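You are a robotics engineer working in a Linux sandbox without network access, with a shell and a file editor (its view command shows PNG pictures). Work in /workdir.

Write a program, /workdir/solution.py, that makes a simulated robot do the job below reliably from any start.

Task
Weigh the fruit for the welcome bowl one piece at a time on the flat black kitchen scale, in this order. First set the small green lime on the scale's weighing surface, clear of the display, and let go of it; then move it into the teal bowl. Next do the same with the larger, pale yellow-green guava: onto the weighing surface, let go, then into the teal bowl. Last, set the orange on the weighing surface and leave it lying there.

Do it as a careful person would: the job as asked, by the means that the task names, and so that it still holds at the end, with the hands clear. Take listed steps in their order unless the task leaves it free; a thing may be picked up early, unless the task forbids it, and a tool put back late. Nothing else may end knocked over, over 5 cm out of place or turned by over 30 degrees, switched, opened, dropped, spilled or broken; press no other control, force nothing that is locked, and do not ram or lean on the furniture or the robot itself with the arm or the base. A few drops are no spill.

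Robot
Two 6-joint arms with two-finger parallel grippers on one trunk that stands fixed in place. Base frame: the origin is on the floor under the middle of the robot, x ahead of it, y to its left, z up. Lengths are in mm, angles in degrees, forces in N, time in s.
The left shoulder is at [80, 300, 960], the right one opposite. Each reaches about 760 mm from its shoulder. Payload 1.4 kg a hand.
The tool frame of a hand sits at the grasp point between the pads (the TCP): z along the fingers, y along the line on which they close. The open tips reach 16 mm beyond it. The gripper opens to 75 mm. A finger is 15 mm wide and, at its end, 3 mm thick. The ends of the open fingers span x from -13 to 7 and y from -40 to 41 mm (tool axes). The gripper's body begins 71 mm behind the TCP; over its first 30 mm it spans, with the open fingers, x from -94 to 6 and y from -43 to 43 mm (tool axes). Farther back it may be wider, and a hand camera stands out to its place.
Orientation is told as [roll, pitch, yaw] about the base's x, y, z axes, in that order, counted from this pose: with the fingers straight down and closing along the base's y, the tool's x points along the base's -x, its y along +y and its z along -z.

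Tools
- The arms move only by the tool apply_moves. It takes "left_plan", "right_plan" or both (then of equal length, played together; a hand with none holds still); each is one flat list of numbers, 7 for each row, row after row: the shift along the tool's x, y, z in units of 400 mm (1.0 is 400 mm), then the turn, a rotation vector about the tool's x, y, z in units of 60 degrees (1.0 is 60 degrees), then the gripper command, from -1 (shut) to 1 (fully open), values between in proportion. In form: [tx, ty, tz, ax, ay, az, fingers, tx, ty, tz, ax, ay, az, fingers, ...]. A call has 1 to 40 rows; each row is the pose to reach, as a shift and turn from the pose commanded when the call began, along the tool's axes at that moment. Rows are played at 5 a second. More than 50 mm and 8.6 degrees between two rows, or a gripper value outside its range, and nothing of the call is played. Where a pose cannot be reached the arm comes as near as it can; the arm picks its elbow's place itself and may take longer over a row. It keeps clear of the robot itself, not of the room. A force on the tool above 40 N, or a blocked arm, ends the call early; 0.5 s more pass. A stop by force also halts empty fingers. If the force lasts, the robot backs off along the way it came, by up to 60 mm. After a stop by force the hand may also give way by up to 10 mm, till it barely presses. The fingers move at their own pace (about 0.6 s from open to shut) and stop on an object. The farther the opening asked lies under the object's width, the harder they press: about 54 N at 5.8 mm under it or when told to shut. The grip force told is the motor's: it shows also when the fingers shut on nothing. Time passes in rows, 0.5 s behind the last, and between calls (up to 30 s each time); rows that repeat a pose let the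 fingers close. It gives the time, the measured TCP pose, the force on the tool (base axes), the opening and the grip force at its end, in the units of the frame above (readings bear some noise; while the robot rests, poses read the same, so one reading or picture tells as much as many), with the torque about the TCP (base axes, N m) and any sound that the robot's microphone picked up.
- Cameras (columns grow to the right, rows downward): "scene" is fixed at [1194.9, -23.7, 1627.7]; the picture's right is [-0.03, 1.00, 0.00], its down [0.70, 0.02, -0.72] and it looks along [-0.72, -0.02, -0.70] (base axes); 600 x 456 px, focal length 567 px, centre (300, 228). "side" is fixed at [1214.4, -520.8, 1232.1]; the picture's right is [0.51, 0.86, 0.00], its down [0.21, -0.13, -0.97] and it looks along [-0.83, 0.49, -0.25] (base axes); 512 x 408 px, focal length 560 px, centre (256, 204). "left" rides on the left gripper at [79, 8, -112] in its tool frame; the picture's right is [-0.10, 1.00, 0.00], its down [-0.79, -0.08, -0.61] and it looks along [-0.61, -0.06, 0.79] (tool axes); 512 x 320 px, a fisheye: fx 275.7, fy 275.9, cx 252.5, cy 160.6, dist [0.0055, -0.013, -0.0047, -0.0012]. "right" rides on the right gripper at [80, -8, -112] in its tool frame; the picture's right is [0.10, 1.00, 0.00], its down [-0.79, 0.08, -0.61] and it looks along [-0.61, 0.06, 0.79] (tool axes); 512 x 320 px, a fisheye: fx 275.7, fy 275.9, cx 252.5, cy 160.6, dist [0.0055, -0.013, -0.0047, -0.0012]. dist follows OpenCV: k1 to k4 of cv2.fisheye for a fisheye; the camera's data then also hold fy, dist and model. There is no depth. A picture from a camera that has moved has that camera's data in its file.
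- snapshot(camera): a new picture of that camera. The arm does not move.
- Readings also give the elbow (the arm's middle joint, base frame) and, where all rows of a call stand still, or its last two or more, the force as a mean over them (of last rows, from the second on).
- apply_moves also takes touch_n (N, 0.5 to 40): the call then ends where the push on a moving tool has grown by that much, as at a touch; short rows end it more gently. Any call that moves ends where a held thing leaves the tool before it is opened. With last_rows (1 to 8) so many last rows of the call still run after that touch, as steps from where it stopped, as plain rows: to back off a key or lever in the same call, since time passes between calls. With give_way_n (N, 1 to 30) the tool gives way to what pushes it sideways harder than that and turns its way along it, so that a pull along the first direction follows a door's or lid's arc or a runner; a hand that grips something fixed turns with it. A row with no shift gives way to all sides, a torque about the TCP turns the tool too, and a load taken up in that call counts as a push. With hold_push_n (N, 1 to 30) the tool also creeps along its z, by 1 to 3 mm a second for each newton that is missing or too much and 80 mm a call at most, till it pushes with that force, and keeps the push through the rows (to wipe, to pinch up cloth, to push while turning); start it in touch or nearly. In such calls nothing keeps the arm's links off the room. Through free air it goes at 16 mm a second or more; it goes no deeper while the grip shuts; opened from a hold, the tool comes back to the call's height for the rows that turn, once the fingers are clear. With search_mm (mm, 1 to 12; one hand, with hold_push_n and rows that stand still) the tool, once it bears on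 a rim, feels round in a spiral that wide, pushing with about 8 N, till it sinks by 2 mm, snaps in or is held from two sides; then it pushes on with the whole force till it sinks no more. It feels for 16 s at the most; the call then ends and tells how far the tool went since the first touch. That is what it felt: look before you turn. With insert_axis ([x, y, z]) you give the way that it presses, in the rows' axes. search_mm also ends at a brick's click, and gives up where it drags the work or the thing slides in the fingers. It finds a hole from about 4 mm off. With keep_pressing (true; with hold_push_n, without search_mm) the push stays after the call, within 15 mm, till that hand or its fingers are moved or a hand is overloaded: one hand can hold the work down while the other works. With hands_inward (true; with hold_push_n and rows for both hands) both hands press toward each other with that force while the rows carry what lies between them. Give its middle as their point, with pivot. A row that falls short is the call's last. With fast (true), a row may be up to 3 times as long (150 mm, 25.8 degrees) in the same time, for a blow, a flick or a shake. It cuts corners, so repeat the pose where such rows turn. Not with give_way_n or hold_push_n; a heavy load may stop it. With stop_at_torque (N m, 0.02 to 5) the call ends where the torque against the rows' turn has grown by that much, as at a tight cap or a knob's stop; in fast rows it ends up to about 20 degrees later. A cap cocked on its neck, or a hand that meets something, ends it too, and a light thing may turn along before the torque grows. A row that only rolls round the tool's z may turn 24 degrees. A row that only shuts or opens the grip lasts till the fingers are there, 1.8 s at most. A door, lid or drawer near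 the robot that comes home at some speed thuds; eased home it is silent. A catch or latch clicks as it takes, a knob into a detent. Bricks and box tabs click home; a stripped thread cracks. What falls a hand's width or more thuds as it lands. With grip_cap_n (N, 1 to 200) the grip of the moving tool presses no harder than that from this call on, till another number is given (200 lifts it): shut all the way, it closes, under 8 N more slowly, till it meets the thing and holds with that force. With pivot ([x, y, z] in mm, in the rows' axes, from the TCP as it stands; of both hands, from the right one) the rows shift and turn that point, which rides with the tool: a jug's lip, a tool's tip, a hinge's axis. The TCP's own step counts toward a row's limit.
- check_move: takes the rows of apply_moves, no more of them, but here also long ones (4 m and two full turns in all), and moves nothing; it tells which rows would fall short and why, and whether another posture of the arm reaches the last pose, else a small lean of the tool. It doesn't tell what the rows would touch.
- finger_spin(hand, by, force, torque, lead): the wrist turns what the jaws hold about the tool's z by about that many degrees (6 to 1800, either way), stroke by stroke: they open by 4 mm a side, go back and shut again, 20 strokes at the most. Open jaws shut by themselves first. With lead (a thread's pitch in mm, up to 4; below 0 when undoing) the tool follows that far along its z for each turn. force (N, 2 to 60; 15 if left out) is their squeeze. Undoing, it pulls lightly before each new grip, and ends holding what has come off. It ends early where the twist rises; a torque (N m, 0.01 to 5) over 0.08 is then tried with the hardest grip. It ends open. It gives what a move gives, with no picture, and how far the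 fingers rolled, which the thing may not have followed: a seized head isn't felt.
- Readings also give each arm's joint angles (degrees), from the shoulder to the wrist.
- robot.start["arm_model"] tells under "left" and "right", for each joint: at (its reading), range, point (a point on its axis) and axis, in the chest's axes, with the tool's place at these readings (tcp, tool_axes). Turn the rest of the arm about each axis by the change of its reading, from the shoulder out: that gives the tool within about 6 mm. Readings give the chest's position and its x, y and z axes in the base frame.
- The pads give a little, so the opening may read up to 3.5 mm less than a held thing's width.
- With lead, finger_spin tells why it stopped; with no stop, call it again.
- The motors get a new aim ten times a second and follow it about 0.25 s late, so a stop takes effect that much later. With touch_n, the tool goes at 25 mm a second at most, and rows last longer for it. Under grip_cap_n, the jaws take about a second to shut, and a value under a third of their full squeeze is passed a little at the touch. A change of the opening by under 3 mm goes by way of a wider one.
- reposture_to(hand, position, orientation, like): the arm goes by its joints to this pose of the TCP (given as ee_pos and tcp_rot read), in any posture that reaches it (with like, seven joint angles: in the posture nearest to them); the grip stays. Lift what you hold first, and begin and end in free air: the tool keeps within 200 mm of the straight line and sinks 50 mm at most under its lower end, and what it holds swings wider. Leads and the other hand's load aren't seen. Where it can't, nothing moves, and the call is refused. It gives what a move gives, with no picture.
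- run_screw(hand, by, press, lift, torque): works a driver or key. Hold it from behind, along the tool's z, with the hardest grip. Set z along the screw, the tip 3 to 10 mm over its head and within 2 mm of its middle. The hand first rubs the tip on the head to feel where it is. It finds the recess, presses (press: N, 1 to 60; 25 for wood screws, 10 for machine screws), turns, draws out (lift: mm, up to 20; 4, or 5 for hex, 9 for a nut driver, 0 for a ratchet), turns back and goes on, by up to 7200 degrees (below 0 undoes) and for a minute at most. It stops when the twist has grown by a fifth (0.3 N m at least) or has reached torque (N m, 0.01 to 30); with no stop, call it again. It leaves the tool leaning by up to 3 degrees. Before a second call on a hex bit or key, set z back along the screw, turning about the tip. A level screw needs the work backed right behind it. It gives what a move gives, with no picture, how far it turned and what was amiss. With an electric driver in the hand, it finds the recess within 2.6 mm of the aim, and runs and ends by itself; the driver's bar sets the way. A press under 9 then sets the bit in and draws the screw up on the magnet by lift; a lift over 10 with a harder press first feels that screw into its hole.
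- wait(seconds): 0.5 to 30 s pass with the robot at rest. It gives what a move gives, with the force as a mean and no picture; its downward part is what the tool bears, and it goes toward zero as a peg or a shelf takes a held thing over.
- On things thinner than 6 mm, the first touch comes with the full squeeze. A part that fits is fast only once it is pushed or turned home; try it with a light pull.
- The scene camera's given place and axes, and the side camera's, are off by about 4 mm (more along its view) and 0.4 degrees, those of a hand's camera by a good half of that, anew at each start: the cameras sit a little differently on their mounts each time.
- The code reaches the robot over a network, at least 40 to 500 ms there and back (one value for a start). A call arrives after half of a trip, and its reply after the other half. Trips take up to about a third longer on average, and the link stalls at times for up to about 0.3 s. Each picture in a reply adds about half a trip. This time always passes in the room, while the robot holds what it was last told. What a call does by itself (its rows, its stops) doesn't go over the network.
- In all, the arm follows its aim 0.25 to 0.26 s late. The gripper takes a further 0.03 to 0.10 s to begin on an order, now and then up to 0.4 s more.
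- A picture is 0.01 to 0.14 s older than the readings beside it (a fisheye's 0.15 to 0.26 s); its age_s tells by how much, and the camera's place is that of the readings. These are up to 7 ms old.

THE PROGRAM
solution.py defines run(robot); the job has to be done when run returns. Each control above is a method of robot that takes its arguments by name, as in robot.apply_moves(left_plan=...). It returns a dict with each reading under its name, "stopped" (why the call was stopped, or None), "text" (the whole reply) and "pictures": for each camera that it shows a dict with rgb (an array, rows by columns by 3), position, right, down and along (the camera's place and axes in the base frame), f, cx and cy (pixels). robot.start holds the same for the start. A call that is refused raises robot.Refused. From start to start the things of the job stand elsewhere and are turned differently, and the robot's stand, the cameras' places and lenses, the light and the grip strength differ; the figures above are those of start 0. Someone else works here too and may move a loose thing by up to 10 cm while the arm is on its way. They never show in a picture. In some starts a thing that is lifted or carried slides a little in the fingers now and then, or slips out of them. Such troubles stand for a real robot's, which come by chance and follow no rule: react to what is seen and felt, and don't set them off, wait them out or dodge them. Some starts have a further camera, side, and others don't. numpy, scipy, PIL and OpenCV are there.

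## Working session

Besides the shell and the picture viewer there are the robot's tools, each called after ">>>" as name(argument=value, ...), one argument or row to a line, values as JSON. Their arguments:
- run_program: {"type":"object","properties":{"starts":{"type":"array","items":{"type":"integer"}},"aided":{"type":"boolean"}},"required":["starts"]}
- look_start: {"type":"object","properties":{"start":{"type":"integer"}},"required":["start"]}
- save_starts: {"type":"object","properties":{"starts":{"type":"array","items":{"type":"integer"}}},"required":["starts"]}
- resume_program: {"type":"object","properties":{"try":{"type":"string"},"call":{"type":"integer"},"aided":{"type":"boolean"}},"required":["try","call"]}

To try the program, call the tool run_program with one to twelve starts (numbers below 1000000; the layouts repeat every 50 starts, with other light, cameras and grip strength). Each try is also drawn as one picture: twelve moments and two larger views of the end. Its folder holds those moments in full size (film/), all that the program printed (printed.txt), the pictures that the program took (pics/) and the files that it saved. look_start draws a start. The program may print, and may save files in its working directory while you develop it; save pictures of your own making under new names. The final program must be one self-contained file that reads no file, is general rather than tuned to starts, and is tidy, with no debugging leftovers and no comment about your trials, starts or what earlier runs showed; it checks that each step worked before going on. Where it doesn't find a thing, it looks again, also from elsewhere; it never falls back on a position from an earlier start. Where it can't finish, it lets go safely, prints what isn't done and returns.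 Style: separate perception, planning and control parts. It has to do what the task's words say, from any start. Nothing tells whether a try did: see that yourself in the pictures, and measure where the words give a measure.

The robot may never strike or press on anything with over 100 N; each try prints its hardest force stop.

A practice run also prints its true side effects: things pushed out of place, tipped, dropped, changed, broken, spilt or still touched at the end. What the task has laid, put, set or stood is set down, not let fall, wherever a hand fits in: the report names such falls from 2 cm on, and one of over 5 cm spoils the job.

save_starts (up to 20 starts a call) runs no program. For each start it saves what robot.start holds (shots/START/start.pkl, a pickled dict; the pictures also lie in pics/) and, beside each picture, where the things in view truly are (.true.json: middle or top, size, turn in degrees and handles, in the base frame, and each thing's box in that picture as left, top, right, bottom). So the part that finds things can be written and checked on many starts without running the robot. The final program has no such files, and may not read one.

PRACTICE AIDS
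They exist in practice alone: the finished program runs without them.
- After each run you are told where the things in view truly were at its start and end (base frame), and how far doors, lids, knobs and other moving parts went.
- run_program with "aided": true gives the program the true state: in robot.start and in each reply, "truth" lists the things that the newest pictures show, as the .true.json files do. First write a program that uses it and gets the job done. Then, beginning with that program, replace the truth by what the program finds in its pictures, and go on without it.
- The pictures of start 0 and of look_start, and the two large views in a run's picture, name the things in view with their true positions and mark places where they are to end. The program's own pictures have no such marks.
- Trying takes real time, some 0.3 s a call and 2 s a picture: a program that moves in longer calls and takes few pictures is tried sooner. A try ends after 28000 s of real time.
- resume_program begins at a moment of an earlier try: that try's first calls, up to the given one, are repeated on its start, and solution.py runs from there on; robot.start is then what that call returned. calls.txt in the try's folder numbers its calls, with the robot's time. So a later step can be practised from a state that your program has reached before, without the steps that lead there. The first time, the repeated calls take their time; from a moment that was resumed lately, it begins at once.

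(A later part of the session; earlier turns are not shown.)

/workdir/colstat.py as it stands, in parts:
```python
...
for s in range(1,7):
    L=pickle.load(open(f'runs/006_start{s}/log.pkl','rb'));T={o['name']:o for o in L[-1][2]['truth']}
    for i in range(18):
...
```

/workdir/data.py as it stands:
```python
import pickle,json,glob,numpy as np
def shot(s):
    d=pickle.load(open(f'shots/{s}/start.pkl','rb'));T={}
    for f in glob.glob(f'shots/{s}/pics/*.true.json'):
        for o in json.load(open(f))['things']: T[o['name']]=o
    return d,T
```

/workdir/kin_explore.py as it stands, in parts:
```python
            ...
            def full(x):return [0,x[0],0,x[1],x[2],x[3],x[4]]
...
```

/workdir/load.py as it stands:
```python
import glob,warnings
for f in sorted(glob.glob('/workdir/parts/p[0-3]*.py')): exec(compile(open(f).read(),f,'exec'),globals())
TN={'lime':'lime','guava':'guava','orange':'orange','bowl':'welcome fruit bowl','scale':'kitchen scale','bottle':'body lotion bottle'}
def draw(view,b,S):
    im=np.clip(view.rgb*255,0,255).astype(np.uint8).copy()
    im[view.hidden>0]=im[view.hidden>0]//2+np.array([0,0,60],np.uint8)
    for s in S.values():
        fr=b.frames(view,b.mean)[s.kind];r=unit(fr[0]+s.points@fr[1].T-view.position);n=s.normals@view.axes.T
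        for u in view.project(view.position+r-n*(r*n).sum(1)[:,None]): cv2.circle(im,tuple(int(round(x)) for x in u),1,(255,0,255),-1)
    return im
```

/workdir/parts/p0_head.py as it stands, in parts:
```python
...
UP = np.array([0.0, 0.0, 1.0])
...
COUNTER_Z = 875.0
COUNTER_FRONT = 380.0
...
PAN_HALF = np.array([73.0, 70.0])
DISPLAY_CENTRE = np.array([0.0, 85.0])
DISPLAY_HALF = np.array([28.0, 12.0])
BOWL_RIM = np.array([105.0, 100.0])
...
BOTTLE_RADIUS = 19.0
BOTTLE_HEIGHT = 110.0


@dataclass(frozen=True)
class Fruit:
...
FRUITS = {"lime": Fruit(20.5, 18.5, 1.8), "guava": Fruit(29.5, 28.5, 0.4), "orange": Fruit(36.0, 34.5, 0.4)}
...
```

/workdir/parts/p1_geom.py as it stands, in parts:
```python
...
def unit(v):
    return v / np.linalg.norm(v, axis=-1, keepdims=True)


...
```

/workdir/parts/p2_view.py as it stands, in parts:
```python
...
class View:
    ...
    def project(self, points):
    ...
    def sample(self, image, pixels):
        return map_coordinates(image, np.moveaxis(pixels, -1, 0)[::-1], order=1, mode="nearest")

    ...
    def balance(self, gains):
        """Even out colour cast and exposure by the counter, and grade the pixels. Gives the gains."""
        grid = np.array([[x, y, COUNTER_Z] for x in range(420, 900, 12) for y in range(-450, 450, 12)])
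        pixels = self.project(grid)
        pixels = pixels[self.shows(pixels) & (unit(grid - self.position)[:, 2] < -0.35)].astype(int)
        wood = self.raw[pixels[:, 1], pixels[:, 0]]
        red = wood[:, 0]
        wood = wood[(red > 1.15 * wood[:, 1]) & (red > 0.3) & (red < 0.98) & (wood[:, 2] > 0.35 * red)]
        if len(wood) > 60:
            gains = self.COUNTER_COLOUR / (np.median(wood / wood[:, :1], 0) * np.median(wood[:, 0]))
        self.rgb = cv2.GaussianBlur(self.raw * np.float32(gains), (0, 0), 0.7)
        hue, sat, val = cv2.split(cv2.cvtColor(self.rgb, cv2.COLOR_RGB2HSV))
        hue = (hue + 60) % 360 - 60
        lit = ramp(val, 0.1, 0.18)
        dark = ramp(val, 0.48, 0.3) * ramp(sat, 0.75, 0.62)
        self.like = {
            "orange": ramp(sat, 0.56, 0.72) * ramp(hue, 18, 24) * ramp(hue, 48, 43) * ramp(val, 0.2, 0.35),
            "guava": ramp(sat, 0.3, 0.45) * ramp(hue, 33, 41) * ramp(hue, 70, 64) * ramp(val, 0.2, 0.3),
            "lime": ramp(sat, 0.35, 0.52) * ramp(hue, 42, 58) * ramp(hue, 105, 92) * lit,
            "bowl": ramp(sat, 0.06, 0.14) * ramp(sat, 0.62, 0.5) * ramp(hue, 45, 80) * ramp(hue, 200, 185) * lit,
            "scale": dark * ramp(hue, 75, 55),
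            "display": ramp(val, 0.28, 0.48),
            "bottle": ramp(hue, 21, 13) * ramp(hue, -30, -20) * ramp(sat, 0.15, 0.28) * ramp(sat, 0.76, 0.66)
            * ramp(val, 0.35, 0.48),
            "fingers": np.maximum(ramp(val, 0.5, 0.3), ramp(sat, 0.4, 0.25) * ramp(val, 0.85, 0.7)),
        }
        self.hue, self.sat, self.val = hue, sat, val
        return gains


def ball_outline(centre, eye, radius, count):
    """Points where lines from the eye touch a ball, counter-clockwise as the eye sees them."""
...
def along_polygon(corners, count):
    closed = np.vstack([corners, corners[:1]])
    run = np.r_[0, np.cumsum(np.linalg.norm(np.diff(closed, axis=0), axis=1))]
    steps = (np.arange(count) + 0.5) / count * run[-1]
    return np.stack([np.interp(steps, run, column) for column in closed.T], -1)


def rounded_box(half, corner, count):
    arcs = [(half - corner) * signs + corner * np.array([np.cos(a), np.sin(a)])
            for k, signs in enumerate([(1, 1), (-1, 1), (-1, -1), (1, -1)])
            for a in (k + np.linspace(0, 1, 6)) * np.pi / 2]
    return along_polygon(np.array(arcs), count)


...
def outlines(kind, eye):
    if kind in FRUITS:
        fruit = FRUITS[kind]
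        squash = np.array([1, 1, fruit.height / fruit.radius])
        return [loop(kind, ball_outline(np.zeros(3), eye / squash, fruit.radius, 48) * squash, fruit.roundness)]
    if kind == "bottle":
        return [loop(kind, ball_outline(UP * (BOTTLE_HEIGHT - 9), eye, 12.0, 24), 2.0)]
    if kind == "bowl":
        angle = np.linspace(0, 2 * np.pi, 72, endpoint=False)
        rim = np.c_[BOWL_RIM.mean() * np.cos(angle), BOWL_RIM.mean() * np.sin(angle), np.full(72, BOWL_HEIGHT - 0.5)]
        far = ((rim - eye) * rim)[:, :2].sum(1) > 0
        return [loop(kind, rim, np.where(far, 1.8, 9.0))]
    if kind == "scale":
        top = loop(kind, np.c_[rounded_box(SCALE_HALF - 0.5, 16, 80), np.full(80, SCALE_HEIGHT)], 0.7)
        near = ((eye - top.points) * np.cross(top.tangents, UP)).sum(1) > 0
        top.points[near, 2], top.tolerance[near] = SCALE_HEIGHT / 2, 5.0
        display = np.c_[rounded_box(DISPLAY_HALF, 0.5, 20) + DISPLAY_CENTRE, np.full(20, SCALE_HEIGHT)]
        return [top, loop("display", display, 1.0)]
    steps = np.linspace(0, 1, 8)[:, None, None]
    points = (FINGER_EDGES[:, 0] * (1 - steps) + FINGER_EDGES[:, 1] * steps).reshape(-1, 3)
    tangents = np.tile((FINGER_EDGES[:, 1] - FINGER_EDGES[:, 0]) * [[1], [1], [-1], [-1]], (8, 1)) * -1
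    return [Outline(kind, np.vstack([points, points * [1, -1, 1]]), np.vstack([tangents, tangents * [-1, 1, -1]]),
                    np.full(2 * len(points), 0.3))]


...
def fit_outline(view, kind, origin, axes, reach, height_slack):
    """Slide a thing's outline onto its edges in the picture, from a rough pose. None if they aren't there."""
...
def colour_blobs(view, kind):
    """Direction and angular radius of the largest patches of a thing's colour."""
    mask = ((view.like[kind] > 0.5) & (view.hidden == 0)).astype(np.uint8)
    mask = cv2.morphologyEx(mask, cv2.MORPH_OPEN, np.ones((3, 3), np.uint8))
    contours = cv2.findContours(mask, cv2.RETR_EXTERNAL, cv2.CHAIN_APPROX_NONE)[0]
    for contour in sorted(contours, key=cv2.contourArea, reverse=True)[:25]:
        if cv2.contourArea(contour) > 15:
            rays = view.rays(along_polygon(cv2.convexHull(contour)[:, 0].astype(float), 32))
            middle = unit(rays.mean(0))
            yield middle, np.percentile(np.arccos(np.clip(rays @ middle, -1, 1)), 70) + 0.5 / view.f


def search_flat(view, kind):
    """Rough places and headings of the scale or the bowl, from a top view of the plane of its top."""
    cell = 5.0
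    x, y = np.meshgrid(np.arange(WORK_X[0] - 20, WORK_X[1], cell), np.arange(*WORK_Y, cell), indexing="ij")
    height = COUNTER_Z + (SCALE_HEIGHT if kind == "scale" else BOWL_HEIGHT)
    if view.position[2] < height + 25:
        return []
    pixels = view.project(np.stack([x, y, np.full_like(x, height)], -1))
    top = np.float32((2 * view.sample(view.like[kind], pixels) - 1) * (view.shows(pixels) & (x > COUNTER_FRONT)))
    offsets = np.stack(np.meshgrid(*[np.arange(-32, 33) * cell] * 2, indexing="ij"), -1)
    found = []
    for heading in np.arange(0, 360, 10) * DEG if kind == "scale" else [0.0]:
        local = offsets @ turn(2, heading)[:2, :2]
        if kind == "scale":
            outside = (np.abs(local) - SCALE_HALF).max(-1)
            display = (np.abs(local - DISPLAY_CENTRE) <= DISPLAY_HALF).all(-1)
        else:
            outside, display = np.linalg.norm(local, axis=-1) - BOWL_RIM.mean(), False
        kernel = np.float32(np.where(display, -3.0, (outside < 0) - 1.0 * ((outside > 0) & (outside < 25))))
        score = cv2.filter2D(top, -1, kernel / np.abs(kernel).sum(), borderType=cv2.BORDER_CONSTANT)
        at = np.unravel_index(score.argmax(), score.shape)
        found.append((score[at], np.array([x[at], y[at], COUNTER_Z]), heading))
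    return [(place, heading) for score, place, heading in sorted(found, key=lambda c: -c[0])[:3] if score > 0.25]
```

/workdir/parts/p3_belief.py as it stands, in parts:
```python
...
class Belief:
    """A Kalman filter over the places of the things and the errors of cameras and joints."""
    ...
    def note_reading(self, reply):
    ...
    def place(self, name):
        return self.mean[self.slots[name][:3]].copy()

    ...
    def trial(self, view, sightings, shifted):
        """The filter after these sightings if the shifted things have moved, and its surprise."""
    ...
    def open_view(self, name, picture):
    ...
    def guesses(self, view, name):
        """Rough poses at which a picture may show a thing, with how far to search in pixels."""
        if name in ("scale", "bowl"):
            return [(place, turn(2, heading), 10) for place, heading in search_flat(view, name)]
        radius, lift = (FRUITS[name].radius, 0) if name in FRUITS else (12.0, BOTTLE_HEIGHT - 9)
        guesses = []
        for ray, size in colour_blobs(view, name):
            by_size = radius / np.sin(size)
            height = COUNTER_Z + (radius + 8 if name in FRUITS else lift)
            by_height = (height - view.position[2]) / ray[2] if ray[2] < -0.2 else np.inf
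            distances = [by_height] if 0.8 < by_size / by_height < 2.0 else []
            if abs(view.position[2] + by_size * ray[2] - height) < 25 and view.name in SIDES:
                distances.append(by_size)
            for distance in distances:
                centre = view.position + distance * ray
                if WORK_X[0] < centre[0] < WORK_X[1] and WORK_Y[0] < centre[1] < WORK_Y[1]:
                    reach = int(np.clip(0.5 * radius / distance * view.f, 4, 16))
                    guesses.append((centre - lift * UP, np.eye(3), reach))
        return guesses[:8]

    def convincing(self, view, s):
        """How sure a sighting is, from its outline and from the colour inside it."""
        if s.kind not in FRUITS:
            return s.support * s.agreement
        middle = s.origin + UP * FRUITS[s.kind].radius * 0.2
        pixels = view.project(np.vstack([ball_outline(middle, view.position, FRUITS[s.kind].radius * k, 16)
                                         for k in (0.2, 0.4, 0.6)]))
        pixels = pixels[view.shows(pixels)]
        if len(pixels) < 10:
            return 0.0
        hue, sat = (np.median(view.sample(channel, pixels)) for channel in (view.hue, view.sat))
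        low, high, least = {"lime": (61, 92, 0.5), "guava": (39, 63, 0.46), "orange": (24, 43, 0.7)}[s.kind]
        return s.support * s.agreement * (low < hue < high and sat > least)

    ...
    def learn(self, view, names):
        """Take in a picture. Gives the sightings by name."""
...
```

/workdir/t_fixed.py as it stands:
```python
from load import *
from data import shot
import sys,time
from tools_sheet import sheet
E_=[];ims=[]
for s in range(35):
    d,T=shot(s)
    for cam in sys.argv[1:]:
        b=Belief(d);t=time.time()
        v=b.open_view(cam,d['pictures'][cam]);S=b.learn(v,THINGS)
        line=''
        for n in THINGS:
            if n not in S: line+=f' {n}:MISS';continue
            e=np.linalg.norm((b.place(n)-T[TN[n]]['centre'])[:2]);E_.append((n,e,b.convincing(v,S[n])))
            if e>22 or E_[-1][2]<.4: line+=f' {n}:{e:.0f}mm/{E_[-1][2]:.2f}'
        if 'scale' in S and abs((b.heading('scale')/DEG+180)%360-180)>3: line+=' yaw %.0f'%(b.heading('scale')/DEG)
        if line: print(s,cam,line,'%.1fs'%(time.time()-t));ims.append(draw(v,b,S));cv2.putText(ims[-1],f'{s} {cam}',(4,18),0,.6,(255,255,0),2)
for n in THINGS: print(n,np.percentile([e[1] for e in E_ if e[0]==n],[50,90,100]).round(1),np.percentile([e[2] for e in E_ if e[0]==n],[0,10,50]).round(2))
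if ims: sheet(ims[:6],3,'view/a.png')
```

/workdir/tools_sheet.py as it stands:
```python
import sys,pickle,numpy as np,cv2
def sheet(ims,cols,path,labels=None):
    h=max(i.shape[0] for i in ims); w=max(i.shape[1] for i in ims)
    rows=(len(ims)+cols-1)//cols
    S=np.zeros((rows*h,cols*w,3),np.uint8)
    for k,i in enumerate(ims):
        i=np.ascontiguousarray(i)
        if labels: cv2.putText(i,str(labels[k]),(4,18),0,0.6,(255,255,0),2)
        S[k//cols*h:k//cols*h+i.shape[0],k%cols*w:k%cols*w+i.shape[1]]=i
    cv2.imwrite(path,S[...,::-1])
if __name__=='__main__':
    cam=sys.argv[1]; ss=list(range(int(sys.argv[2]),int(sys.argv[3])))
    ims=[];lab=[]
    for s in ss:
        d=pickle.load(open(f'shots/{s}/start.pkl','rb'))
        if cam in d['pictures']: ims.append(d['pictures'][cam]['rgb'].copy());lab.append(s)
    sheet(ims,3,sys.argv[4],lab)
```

```bash
cd /workdir && python t_fixed.py scene 2>&1 | tail -50
```

```text
0 scene  bottle:MISS orange:MISS 0.6s
1 scene  scale:22mm/0.94 bottle:MISS 0.7s
2 scene  bottle:578mm/0.84 0.7s
3 scene  bottle:MISS 0.7s
4 scene  bottle:MISS 0.7s
5 scene  bottle:551mm/0.92 0.6s
6 scene  bottle:MISS 0.8s
7 scene  bottle:MISS orange:MISS 0.7s
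9 scene  bottle:562mm/0.92 0.5s
10 scene  bottle:MISS 0.6s
11 scene  bottle:MISS 0.7s
12 scene  bottle:584mm/0.58 0.7s
13 scene  bottle:MISS lime:28mm/0.88 0.6s
14 scene  scale:28mm/0.59 bowl:23mm/1.00 bottle:MISS lime:29mm/0.00 orange:22mm/0.63 0.5s
15 scene  bottle:MISS orange:MISS 0.4s
16 scene  bottle:81mm/0.34 0.5s
17 scene  bottle:MISS 0.6s
18 scene  bottle:695mm/0.77 orange:MISS 0.5s
19 scene  scale:12mm/0.37 bottle:616mm/0.44 0.6s
20 scene  bottle:MISS orange:MISS 0.5s
21 scene  bottle:667mm/0.42 0.6s
22 scene  bottle:649mm/0.29 0.5s
23 scene  bottle:MISS 0.5s
24 scene  bottle:MISS 0.6s
25 scene  scale:22mm/0.64 bottle:719mm/0.69 0.5s
26 scene  bottle:MISS 0.4s
27 scene  bottle:MISS 0.6s
28 scene  bottle:MISS orange:MISS 0.6s
29 scene  bottle:MISS 0.7s
30 scene  bottle:MISS 0.6s
31 scene  bottle:MISS orange:MISS 0.5s
32 scene  bottle:MISS 0.5s
33 scene  bottle:575mm/1.00 0.7s
34 scene  scale:25mm/0.81 bowl:23mm/0.92 bottle:MISS lime:28mm/0.96 0.5s
scale [ 9.2 21.6 28.4] [0.37 0.44 0.68]
bowl [ 7.8 16.8 23.2] [0.84 0.92 1.  ]
bottle [580.7 692.4 719. ] [0.29 0.35 0.73]
lime [10.  21.1 29.1] [0.   0.72 0.96]
guava [ 6.8 14.7 18.8] [0.8  0.86 0.96]
orange [ 8.5 17.3 22.5] [0.42 0.72 0.92]
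```

View /workdir/start0/pics/000_scene.png

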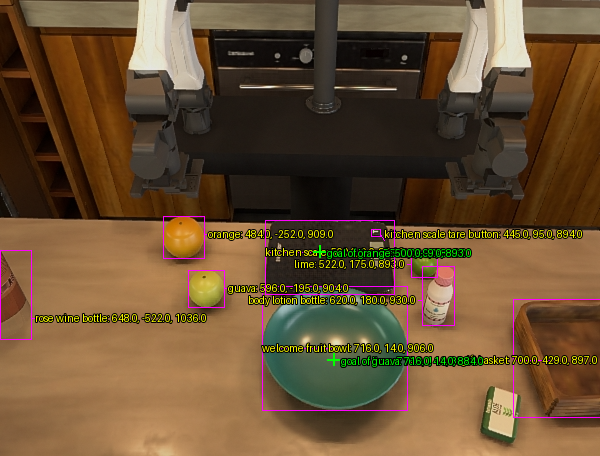

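```bash
cd /workdir && cat > t_maps.py <<'E'
from load import *
from data import shot
from tools_sheet import sheet
import sys
ims=[]
for s in map(int,sys.argv[2:]):
    d,T=shot(s);b=Belief(d);cam=sys.argv[1]
    v=b.open_view(cam,d['pictures'][cam])
    ims+=[draw(v,b,{}),np.uint8(np.dstack([v.like['orange'],v.like['lime'],v.like['bottle']])*255)]
sheet(ims,2,'view/a.png')
E
python t_maps.py scene 0 14 19
```

```text
(no output)
```

View /workdir/view/a.png

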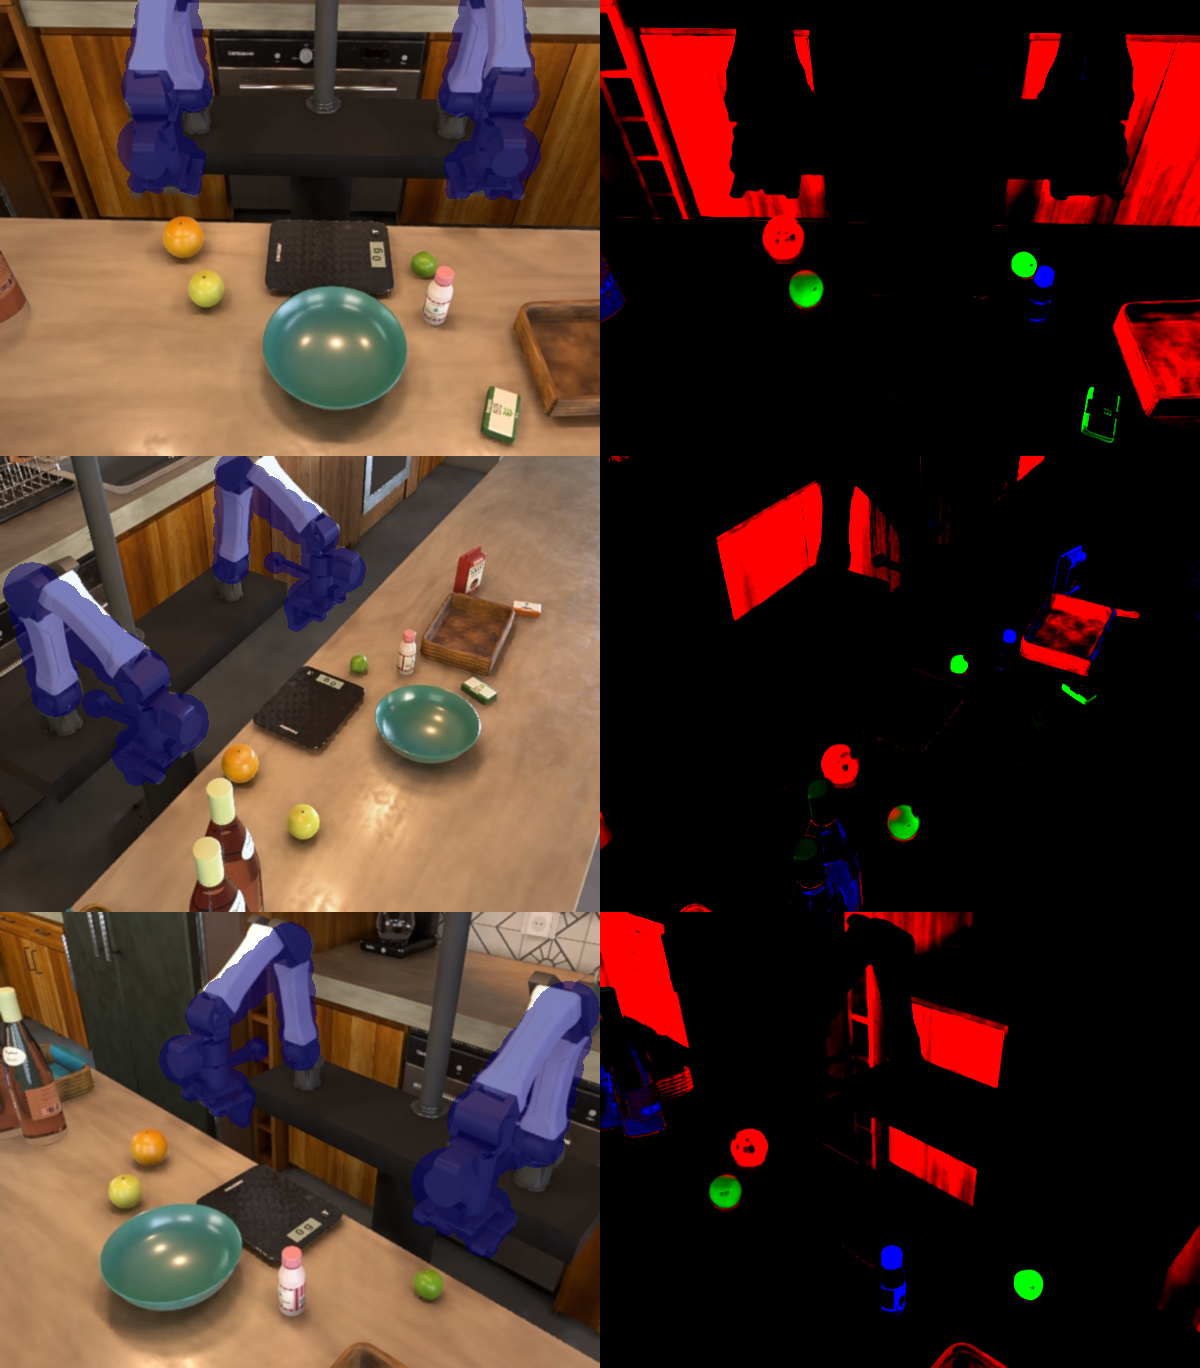

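```bash
cd /workdir && cat > t_dbg.py <<'E'
from load import *
from data import shot
for s in (0,14,19,1,2):
    d,T=shot(s);b=Belief(d);cam='scene'
    v=b.open_view(cam,d['pictures'][cam])
    print(s,T['body lotion bottle'])
    for ray,size in colour_blobs(v,'bottle'):
        print('  blob',v.project(v.position+ray).round(),size*v.f,12/np.sin(size),(976-v.position[2])/ray[2])
    for o,a,r in b.guesses(v,'bottle'):
        f=fit_outline(v,'bottle',o,a,r,3.)
        print('  guess',o.round(),r,None if f is None else (f.origin.round(),f.support,f.agreement,b.trial(v,[f],{'bottle'})[2]))
E
python t_dbg.py
```

```text
0 {'name': 'body lotion bottle', 'centre': [620.0, 180.0, 930.0], 'size': [38.0, 38.0, 110.0], 'yaw': 75.0, 'tilt': 0, 'foot_top_z': [875.0, 985.0], 'box': [161, 339, 199, 393]}
  blob [444. 276.] 10.742530963909227 633.2964897514198 887.6028222541481
14 {'name': 'body lotion bottle', 'centre': [620.0, 230.0, 930.0], 'size': [38.0, 38.0, 110.0], 'yaw': 75.0, 'tilt': 0, 'foot_top_z': [875.0, 985.0]}
  blob [476.  99.] 8.790255140382055 855.1568290646238 1785.4130644655093
  blob [409. 180.] 7.2719659952074 1033.6914185473022 1437.8298959228766
  blob [253. 429.] 3.263594667844055 2303.237617512642 990.1216015835176
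19 {'name': 'body lotion bottle', 'centre': [620.0, 180.0, 930.0], 'size': [38.0, 38.0, 110.0], 'yaw': 75.0, 'tilt': 0, 'foot_top_z': [875.0, 985.0], 'box': [179, 354, 200, 399]}
  blob [291. 345.] 12.21913828039646 550.2951869650665 793.7061990443766
  blob [298. 386.] 11.606251976129816 579.3498943415266 744.4438202616107
  blob [ 55. 195.] 4.044204760838919 1662.541532766848 1228.7461498457567
  blob [ 45. 199.] 3.572152971470404 1882.2389751872647 1222.6331692465596
  guess [ 640. -454.  875.] 4 (array([ 647., -447.,  875.]), np.float64(0.5), np.float64(0.5), np.float64(9.30181242886366))
  guess [ 660. -454.  875.] 4 (array([ 655., -450.,  875.]), np.float64(0.6666666666666666), np.float64(0.6666666666666666), np.float64(4.7201179685741605))
1 {'name': 'body lotion bottle', 'centre': [620.0, 230.0, 930.0], 'size': [38.0, 38.0, 110.0], 'yaw': 75.0, 'tilt': 0, 'foot_top_z': [875.0, 985.0]}
  blob [493. 218.] 9.595920919093818 746.7244154517797 998.599874608352
  blob [ 31. 450.] 5.159405351410011 1388.7819768446402 691.7797200732693
  blob [ 65. 449.] 5.479411671611341 1307.676990947895 679.6816508738543
  blob [ 21. 451.] 3.3786570482200218 2120.73558628942 694.8011168133481
  guess [ 621. -466.  875.] 5 None
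2 {'name': 'body lotion bottle', 'centre': [620.0, 180.0, 930.0], 'size': [38.0, 38.0, 110.0], 'yaw': 75.0, 'tilt': 0, 'foot_top_z': [875.0, 985.0]}
  blob [196. 303.] 8.544979411749898 879.7017258889297 1206.7214191645135
  blob [197. 327.] 6.3446830430444505 1184.760291199325 1178.839959337735
  blob [211. 106.] 4.651561337138136 1615.9883831167178 1601.026353355885
  guess [595. 233. 875.] 4 (array([588., 237., 875.]), np.float64(0.875), np.float64(0.875), np.float64(8.16842907829838))
  guess [ 834. -355.  875.] 4 (array([ 836., -357.,  875.]), np.float64(0.9166666666666666), np.float64(0.9166666666666666), np.float64(9.60096362678411))
```

```bash
cd /workdir && python - <<'E'
import re
p='parts/p0_head.py';s=open(p).read()
s=s.replace("BOTTLE_HEIGHT = 110.0\n","BOTTLE_HEIGHT = 110.0\nCAP_RADIUS = 15.0                        # the bottle is found by its pink cap, taken as a ball\nCAP_HEIGHT = 99.0\n")
s=s.replace("DISPLAY_CENTRE = np.array([0.0, 85.0])\nDISPLAY_HALF = np.array([28.0, 12.0])","DISPLAY_CENTRE = np.array([0.0, 86.0])\nDISPLAY_HALF = np.array([29.0, 12.5])")
open(p,'w').write(s)
p='parts/p2_view.py';s=open(p).read()
s=s.replace("ball_outline(UP * (BOTTLE_HEIGHT - 9), eye, 12.0, 24)","ball_outline(UP * CAP_HEIGHT, eye, CAP_RADIUS, 24)")
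s=s.replace("""    mask = ((view.like[kind] > 0.5) & (view.hidden == 0)).astype(np.uint8)
""","""    mask = ((view.like[kind] > 0.5) & (view.hidden == 0) & ~view.before_counter).astype(np.uint8)
""")
s=s.replace("""        self.hue, self.sat, self.val = hue, sat, val
""","""        self.hue, self.sat, self.val = hue, sat, val
        rays = self.rays(np.stack(np.meshgrid(*(np.arange(1, n, 4) for n in self.size)), -1))
        ahead = self.position[0] + rays[..., 0] * (COUNTER_Z - self.position[2]) / np.minimum(rays[..., 2], -0.01)
        self.before_counter = cv2.resize(np.float32(ahead < COUNTER_FRONT + 10), tuple(self.size)) > 0.5
""")
open(p,'w').write(s)
p='parts/p3_belief.py';s=open(p).read()
s=s.replace("else (12.0, BOTTLE_HEIGHT - 9)","else (CAP_RADIUS, CAP_HEIGHT)")
s=s.replace("""        if s.kind not in FRUITS:
            return s.support * s.agreement
""","""        if s.kind == "bottle":
            shoulder = view.project(ball_outline(s.origin + UP * 68, view.position, 9.0, 16))
            white = (view.sample(view.sat, shoulder) < 0.36) & (view.sample(view.val, shoulder) > 0.5)
            return s.support * s.agreement * (white.mean() > 0.4)
        if s.kind not in FRUITS:
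            return s.support * s.agreement
""")
open(p,'w').write(s)
E
python t_fixed.py scene side 2>&1 | tail -70
```

```text
0 scene  orange:MISS 0.7s
0 side  scale:32mm/0.46 bowl:24mm/0.56 bottle:22mm/1.00 guava:22mm/0.92 orange:26mm/0.80 0.5s
2 scene  bottle:MISS 0.7s
6 side  scale:26mm/0.36 lime:25mm/0.92 0.4s
7 scene  orange:MISS 0.4s
7 side  scale:33mm/0.38 bowl:26mm/0.56 bottle:27mm/1.00 lime:34mm/0.84 orange:27mm/1.00 0.4s
9 side  lime:30mm/1.00 orange:MISS 0.5s
12 side  scale:MISS lime:22mm/0.96 0.4s
13 scene  lime:28mm/0.88 0.5s
13 side  scale:MISS bottle:MISS lime:27mm/0.80 0.4s
14 scene  scale:28mm/0.61 bowl:23mm/1.00 bottle:24mm/0.00 lime:29mm/0.00 orange:23mm/0.63 0.5s
14 side  scale:31mm/0.71 bowl:27mm/0.36 bottle:34mm/1.00 lime:30mm/0.00 0.4s
15 scene  bottle:MISS orange:MISS 0.4s
16 side  scale:29mm/0.55 bowl:26mm/0.97 bottle:25mm/0.92 lime:27mm/0.00 0.6s
18 scene  orange:MISS 0.4s
19 side  scale:32mm/0.66 bowl:29mm/0.58 bottle:30mm/1.00 lime:42mm/0.92 0.7s
20 scene  orange:MISS 0.5s
20 side  orange:MISS 0.5s
22 side  scale:MISS bowl:26mm/0.54 bottle:MISS lime:32mm/0.83 0.4s
23 side  orange:MISS 0.4s
24 scene  bottle:MISS 0.4s
24 side  scale:MISS bowl:26mm/0.82 bottle:MISS lime:28mm/0.92 orange:14mm/0.37 0.5s
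26 scene  bottle:9mm/0.00 0.5s
26 side  scale:9mm/0.36 0.4s
27 side  lime:5mm/0.34 0.7s
28 scene  orange:MISS 0.7s
28 side  scale:24mm/0.69 bottle:22mm/1.00 lime:23mm/0.96 0.7s
29 side  scale:39mm/0.38 bowl:31mm/0.44 bottle:34mm/1.00 lime:47mm/0.96 orange:27mm/0.56 0.5s
30 scene  bottle:MISS 0.4s
30 side  guava:MISS 0.5s
31 scene  orange:MISS 0.4s
31 side  lime:22mm/0.80 orange:MISS 0.4s
32 side  scale:MISS 0.4s
34 scene  scale:25mm/0.83 bowl:23mm/0.92 bottle:24mm/1.00 lime:28mm/0.96 0.5s
34 side  scale:3mm/0.34 lime:MISS guava:11mm/0.34 0.4s
scale [ 9.  27.5 39.4] [0.34 0.44 0.59]
bowl [ 8.3 24.1 31.4] [0.36 0.54 0.95]
bottle [ 7.3 23.4 34.4] [0.   0.93 1.  ]
lime [10.2 28.5 46.5] [0.   0.66 0.96]
guava [ 7.4 15.1 22.3] [0.34 0.73 0.92]
orange [ 9.  18.8 27.3] [0.37 0.56 0.84]
```

View /workdir/view/a.png

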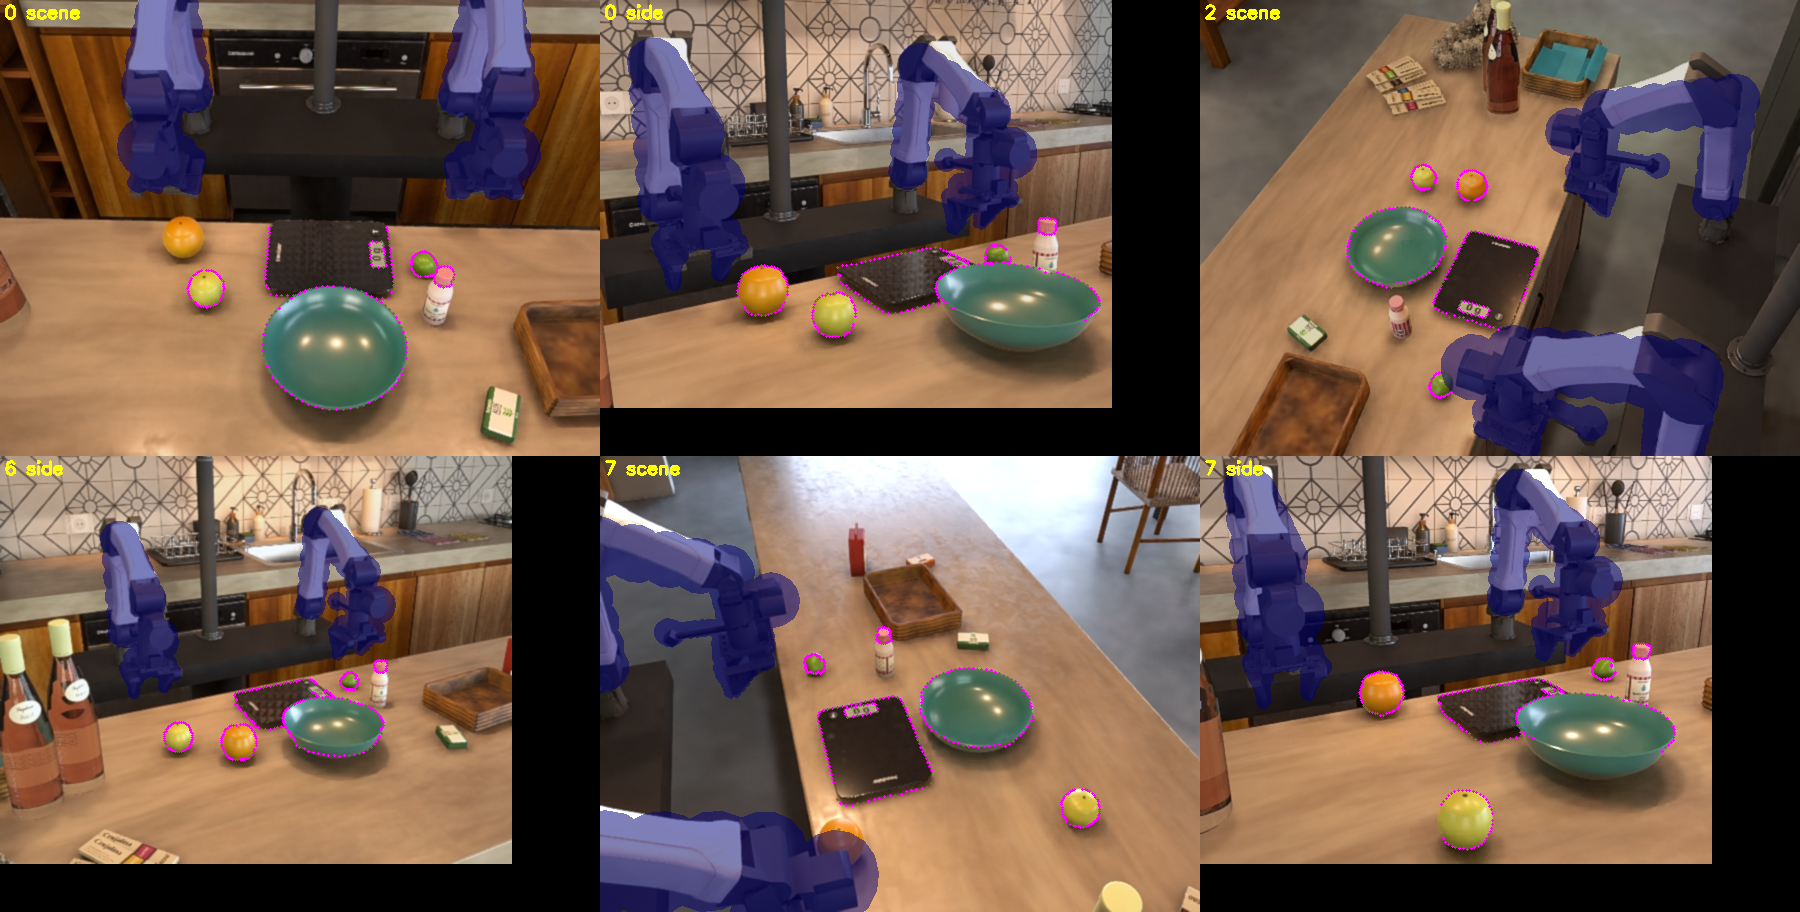

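```bash
cd /workdir && python - <<'E'
p='parts/p2_view.py';s=open(p).read()
old=s[s.index("    for contour in sorted(contours"):s.index("def search_flat")]
new='''    contours = [c for c in sorted(contours, key=cv2.contourArea, reverse=True)[:25] if cv2.contourArea(c) > 15]
    for contour in contours:
        patch = cv2.drawContours(np.zeros_like(mask), [contour], 0, 1, -1)
        _, depth, _, deepest = cv2.minMaxLoc(cv2.distanceTransform(patch, cv2.DIST_L2, 5))
        shapes = [along_polygon(cv2.convexHull(contour)[:, 0].astype(float), 32)]
        if cv2.contourArea(contour) > 4.5 * depth ** 2:
            shapes.append(deepest + rounded_box(np.full(2, depth), depth, 32))
        for rays in map(view.rays, shapes):
            middle = unit(rays.mean(0))
            yield middle, np.percentile(np.arccos(np.clip(rays @ middle, -1, 1)), 70) + 0.5 / view.f


'''
s=s.replace(old,new);open(p,'w').write(s)
E
python t_fixed.py scene side 2>&1 | grep -E "MISS|\["
cat > t_hand.py <<'E'
from load import *
import pickle,sys,time
from tools_sheet import sheet
ims=[]
for s in map(int,sys.argv[1:]):
    L=pickle.load(open(f'runs/006_start{s}/log.pkl','rb'));st=L[-1][2];T={o['name']:o for o in st['truth']}
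    b=Belief(st)
    def rep(tag,S,t):
        print(s,tag.ljust(22),'sur %.0f'%b.last[0],sorted(b.last[1]),' '.join(f"{n}:{np.linalg.norm((b.place(n)-T[TN[n]]['centre'])[:2]):.1f}"+('*' if n in S else '') for n in THINGS if n in b.known and TN[n] in T),'F' if 'fingers' in S else '','%.1fs'%t)
    for cam in ('scene','side','left','right'):
        if cam=='side' and 'noside' in __import__('os').environ: continue
        t=time.time();v=b.open_view(cam,st['pictures'][cam]);S=b.learn(v,THINGS);rep(cam,S,time.time()-t)
    for tag,cam,snap,last in L[:-1]:
        b.note_reading(last);t=time.time()
        v=b.open_view(cam,snap['pictures'][cam]);S=b.learn(v,THINGS);rep(tag,S,time.time()-t)
        ims.append(draw(v,b,S));cv2.putText(ims[-1],f'{s} {tag}',(4,18),0,.6,(255,255,0),2)
    for side in SIDES: print(side,(b.mean[b.slots[side]][:9]/DEG).round(1),b.mean[b.slots[side+' mount']][:3].round(1),(b.mean[b.slots[side+' mount']][3:]/DEG).round(2))
sheet(ims[:18],3,'view/a.png')
E
python t_hand.py 1
```

```text
0 scene  orange:MISS 0.5s
2 scene  bottle:MISS 0.5s
7 scene  orange:MISS 0.6s
9 side  lime:30mm/1.00 orange:MISS 0.5s
12 side  scale:MISS lime:22mm/0.96 0.5s
13 side  scale:MISS bottle:MISS lime:27mm/0.80 0.4s
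15 scene  bottle:MISS orange:MISS 0.4s
18 scene  orange:MISS 0.4s
20 scene  orange:MISS 0.5s
20 side  orange:MISS 0.4s
22 side  scale:MISS bowl:26mm/0.54 bottle:MISS lime:32mm/0.83 0.4s
23 side  orange:MISS 0.4s
24 scene  bottle:MISS 0.5s
24 side  scale:MISS bowl:26mm/0.82 bottle:MISS lime:28mm/0.92 orange:14mm/0.37 0.4s
30 scene  bottle:MISS 0.4s
30 side  guava:MISS 0.4s
31 scene  orange:MISS 0.4s
31 side  lime:22mm/0.80 orange:MISS 0.4s
32 side  scale:MISS 0.5s
scale [ 9.  27.5 39.4] [0.34 0.44 0.59]
bowl [ 8.2 24.1 31.4] [0.36 0.54 0.95]
bottle [ 7.3 23.4 34.4] [0.   0.93 1.  ]
lime [10.1 28.4 46.5] [0.   0.64 0.96]
guava [ 7.  15.1 22.3] [0.34 0.73 0.92]
orange [ 8.4 18.8 27.3] [0.37 0.56 0.84]
1 scene                  sur 54 ['bottle', 'bowl', 'guava', 'lime', 'orange', 'scale'] scale:21.6* bowl:18.1* bottle:18.2* lime:21.2* guava:12.9* orange:15.9*  0.6s
1 side                   sur 51 [] scale:12.4* bowl:7.9* bottle:8.4* lime:10.4* guava:9.5* orange:10.5*  0.6s
1 left                   sur 7 [] scale:13.3 bowl:8.7 bottle:9.2 lime:11.3 guava:10.3* orange:11.3  0.3s
1 right                  sur 7 [] scale:13.3 bowl:8.7 bottle:9.2 lime:11.3 guava:10.3 orange:11.3  0.2s
1 right 0 330 5 0        sur 61 ['orange'] scale:5.8* bowl:4.9* bottle:4.9* lime:6.4* guava:4.3* orange:6.1* F 1.2s
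1 right 25 380 10 0      sur 60 ['bottle'] scale:5.9* bowl:6.1 bottle:207.9* lime:6.6* guava:5.4 orange:5.9* F 0.8s
1 right 30 480 25 0      sur 50 ['bottle'] scale:6.9* bowl:6.5* bottle:174.1* lime:7.2* guava:7.1* orange:7.0 F 0.7s
1 right 30 480 25 30     sur 54 ['orange'] scale:8.1* bowl:6.8* bottle:174.8 lime:8.0* guava:8.0* orange:11.6* F 1.0s
1 right 32 560 40 0      sur 24 [] scale:8.4* bowl:7.2* bottle:174.6 lime:8.4* guava:8.4 orange:12.1  0.3s
1 right 28 640 52 0      sur 15 [] scale:8.6 bowl:7.4* bottle:174.3 lime:8.7* guava:8.7 orange:12.2  0.4s
1 right 28 690 62 -25    sur 27 [] scale:9.1 bowl:7.8* bottle:173.2 lime:9.3* guava:9.1 orange:12.6  0.4s
1 right 14 600 45 0      sur 19 ['bowl'] scale:9.3 bowl:36.5* bottle:173.3 lime:9.4 guava:9.4 orange:12.7  0.4s
1 right 5 450 25 0       sur 54 ['orange'] scale:7.3* bowl:8.1* bottle:175.9 lime:7.4 guava:6.8* orange:6.5* F 0.5s
1 left 0 330 5 0         sur 39 ['bottle'] scale:6.7* bowl:8.2 bottle:12.7* lime:6.6 guava:6.8* orange:6.2 F 0.7s
1 left 25 380 10 0       sur 64 [] scale:5.7* bowl:4.2* bottle:11.6 lime:5.7* guava:5.6* orange:5.7* F 0.8s
1 left 30 480 25 0       sur 27 [] scale:4.7* bowl:1.8* bottle:10.0 lime:4.7 guava:4.9 orange:4.8*  0.4s
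1 left 30 480 25 30      sur 24 [] scale:4.6* bowl:1.6* bottle:9.1 lime:4.6 guava:4.7* orange:4.7 F 0.6s
1 left 32 560 40 0       sur 38 [] scale:5.9 bowl:1.5* bottle:10.6 lime:6.0 guava:5.5* orange:6.5*  0.8s
1 left 28 640 52 0       sur 25 [] scale:6.6 bowl:2.3* bottle:11.4 lime:6.8 guava:6.0* orange:7.4*  0.5s
1 left 28 690 62 -25     sur 16 [] scale:6.6 bowl:2.5* bottle:11.4 lime:6.9 guava:6.1* orange:7.5  0.5s
1 left 14 600 45 0       sur 22 [] scale:6.3 bowl:2.9* bottle:7.8* lime:6.4 guava:5.9* orange:7.3  0.5s
1 left 5 450 25 0        sur 61 ['guava'] scale:6.0* bowl:3.7* bottle:7.9 lime:6.5* guava:3.3* orange:7.1  0.5s
left [ 0.1  1.8 -3.4  1.5 -0.3  0.4  0.4 -0.2 -0.4] [-3.2  0.2  7.5] [-0.18 -0.04  0.11]
right [ 0.7  0.9 -2.6  0.6  1.3 -0.   0.4 -0.2 -0.6] [ 2.  -0.9 -1.4] [ 0.22  0.16 -0.18]
```

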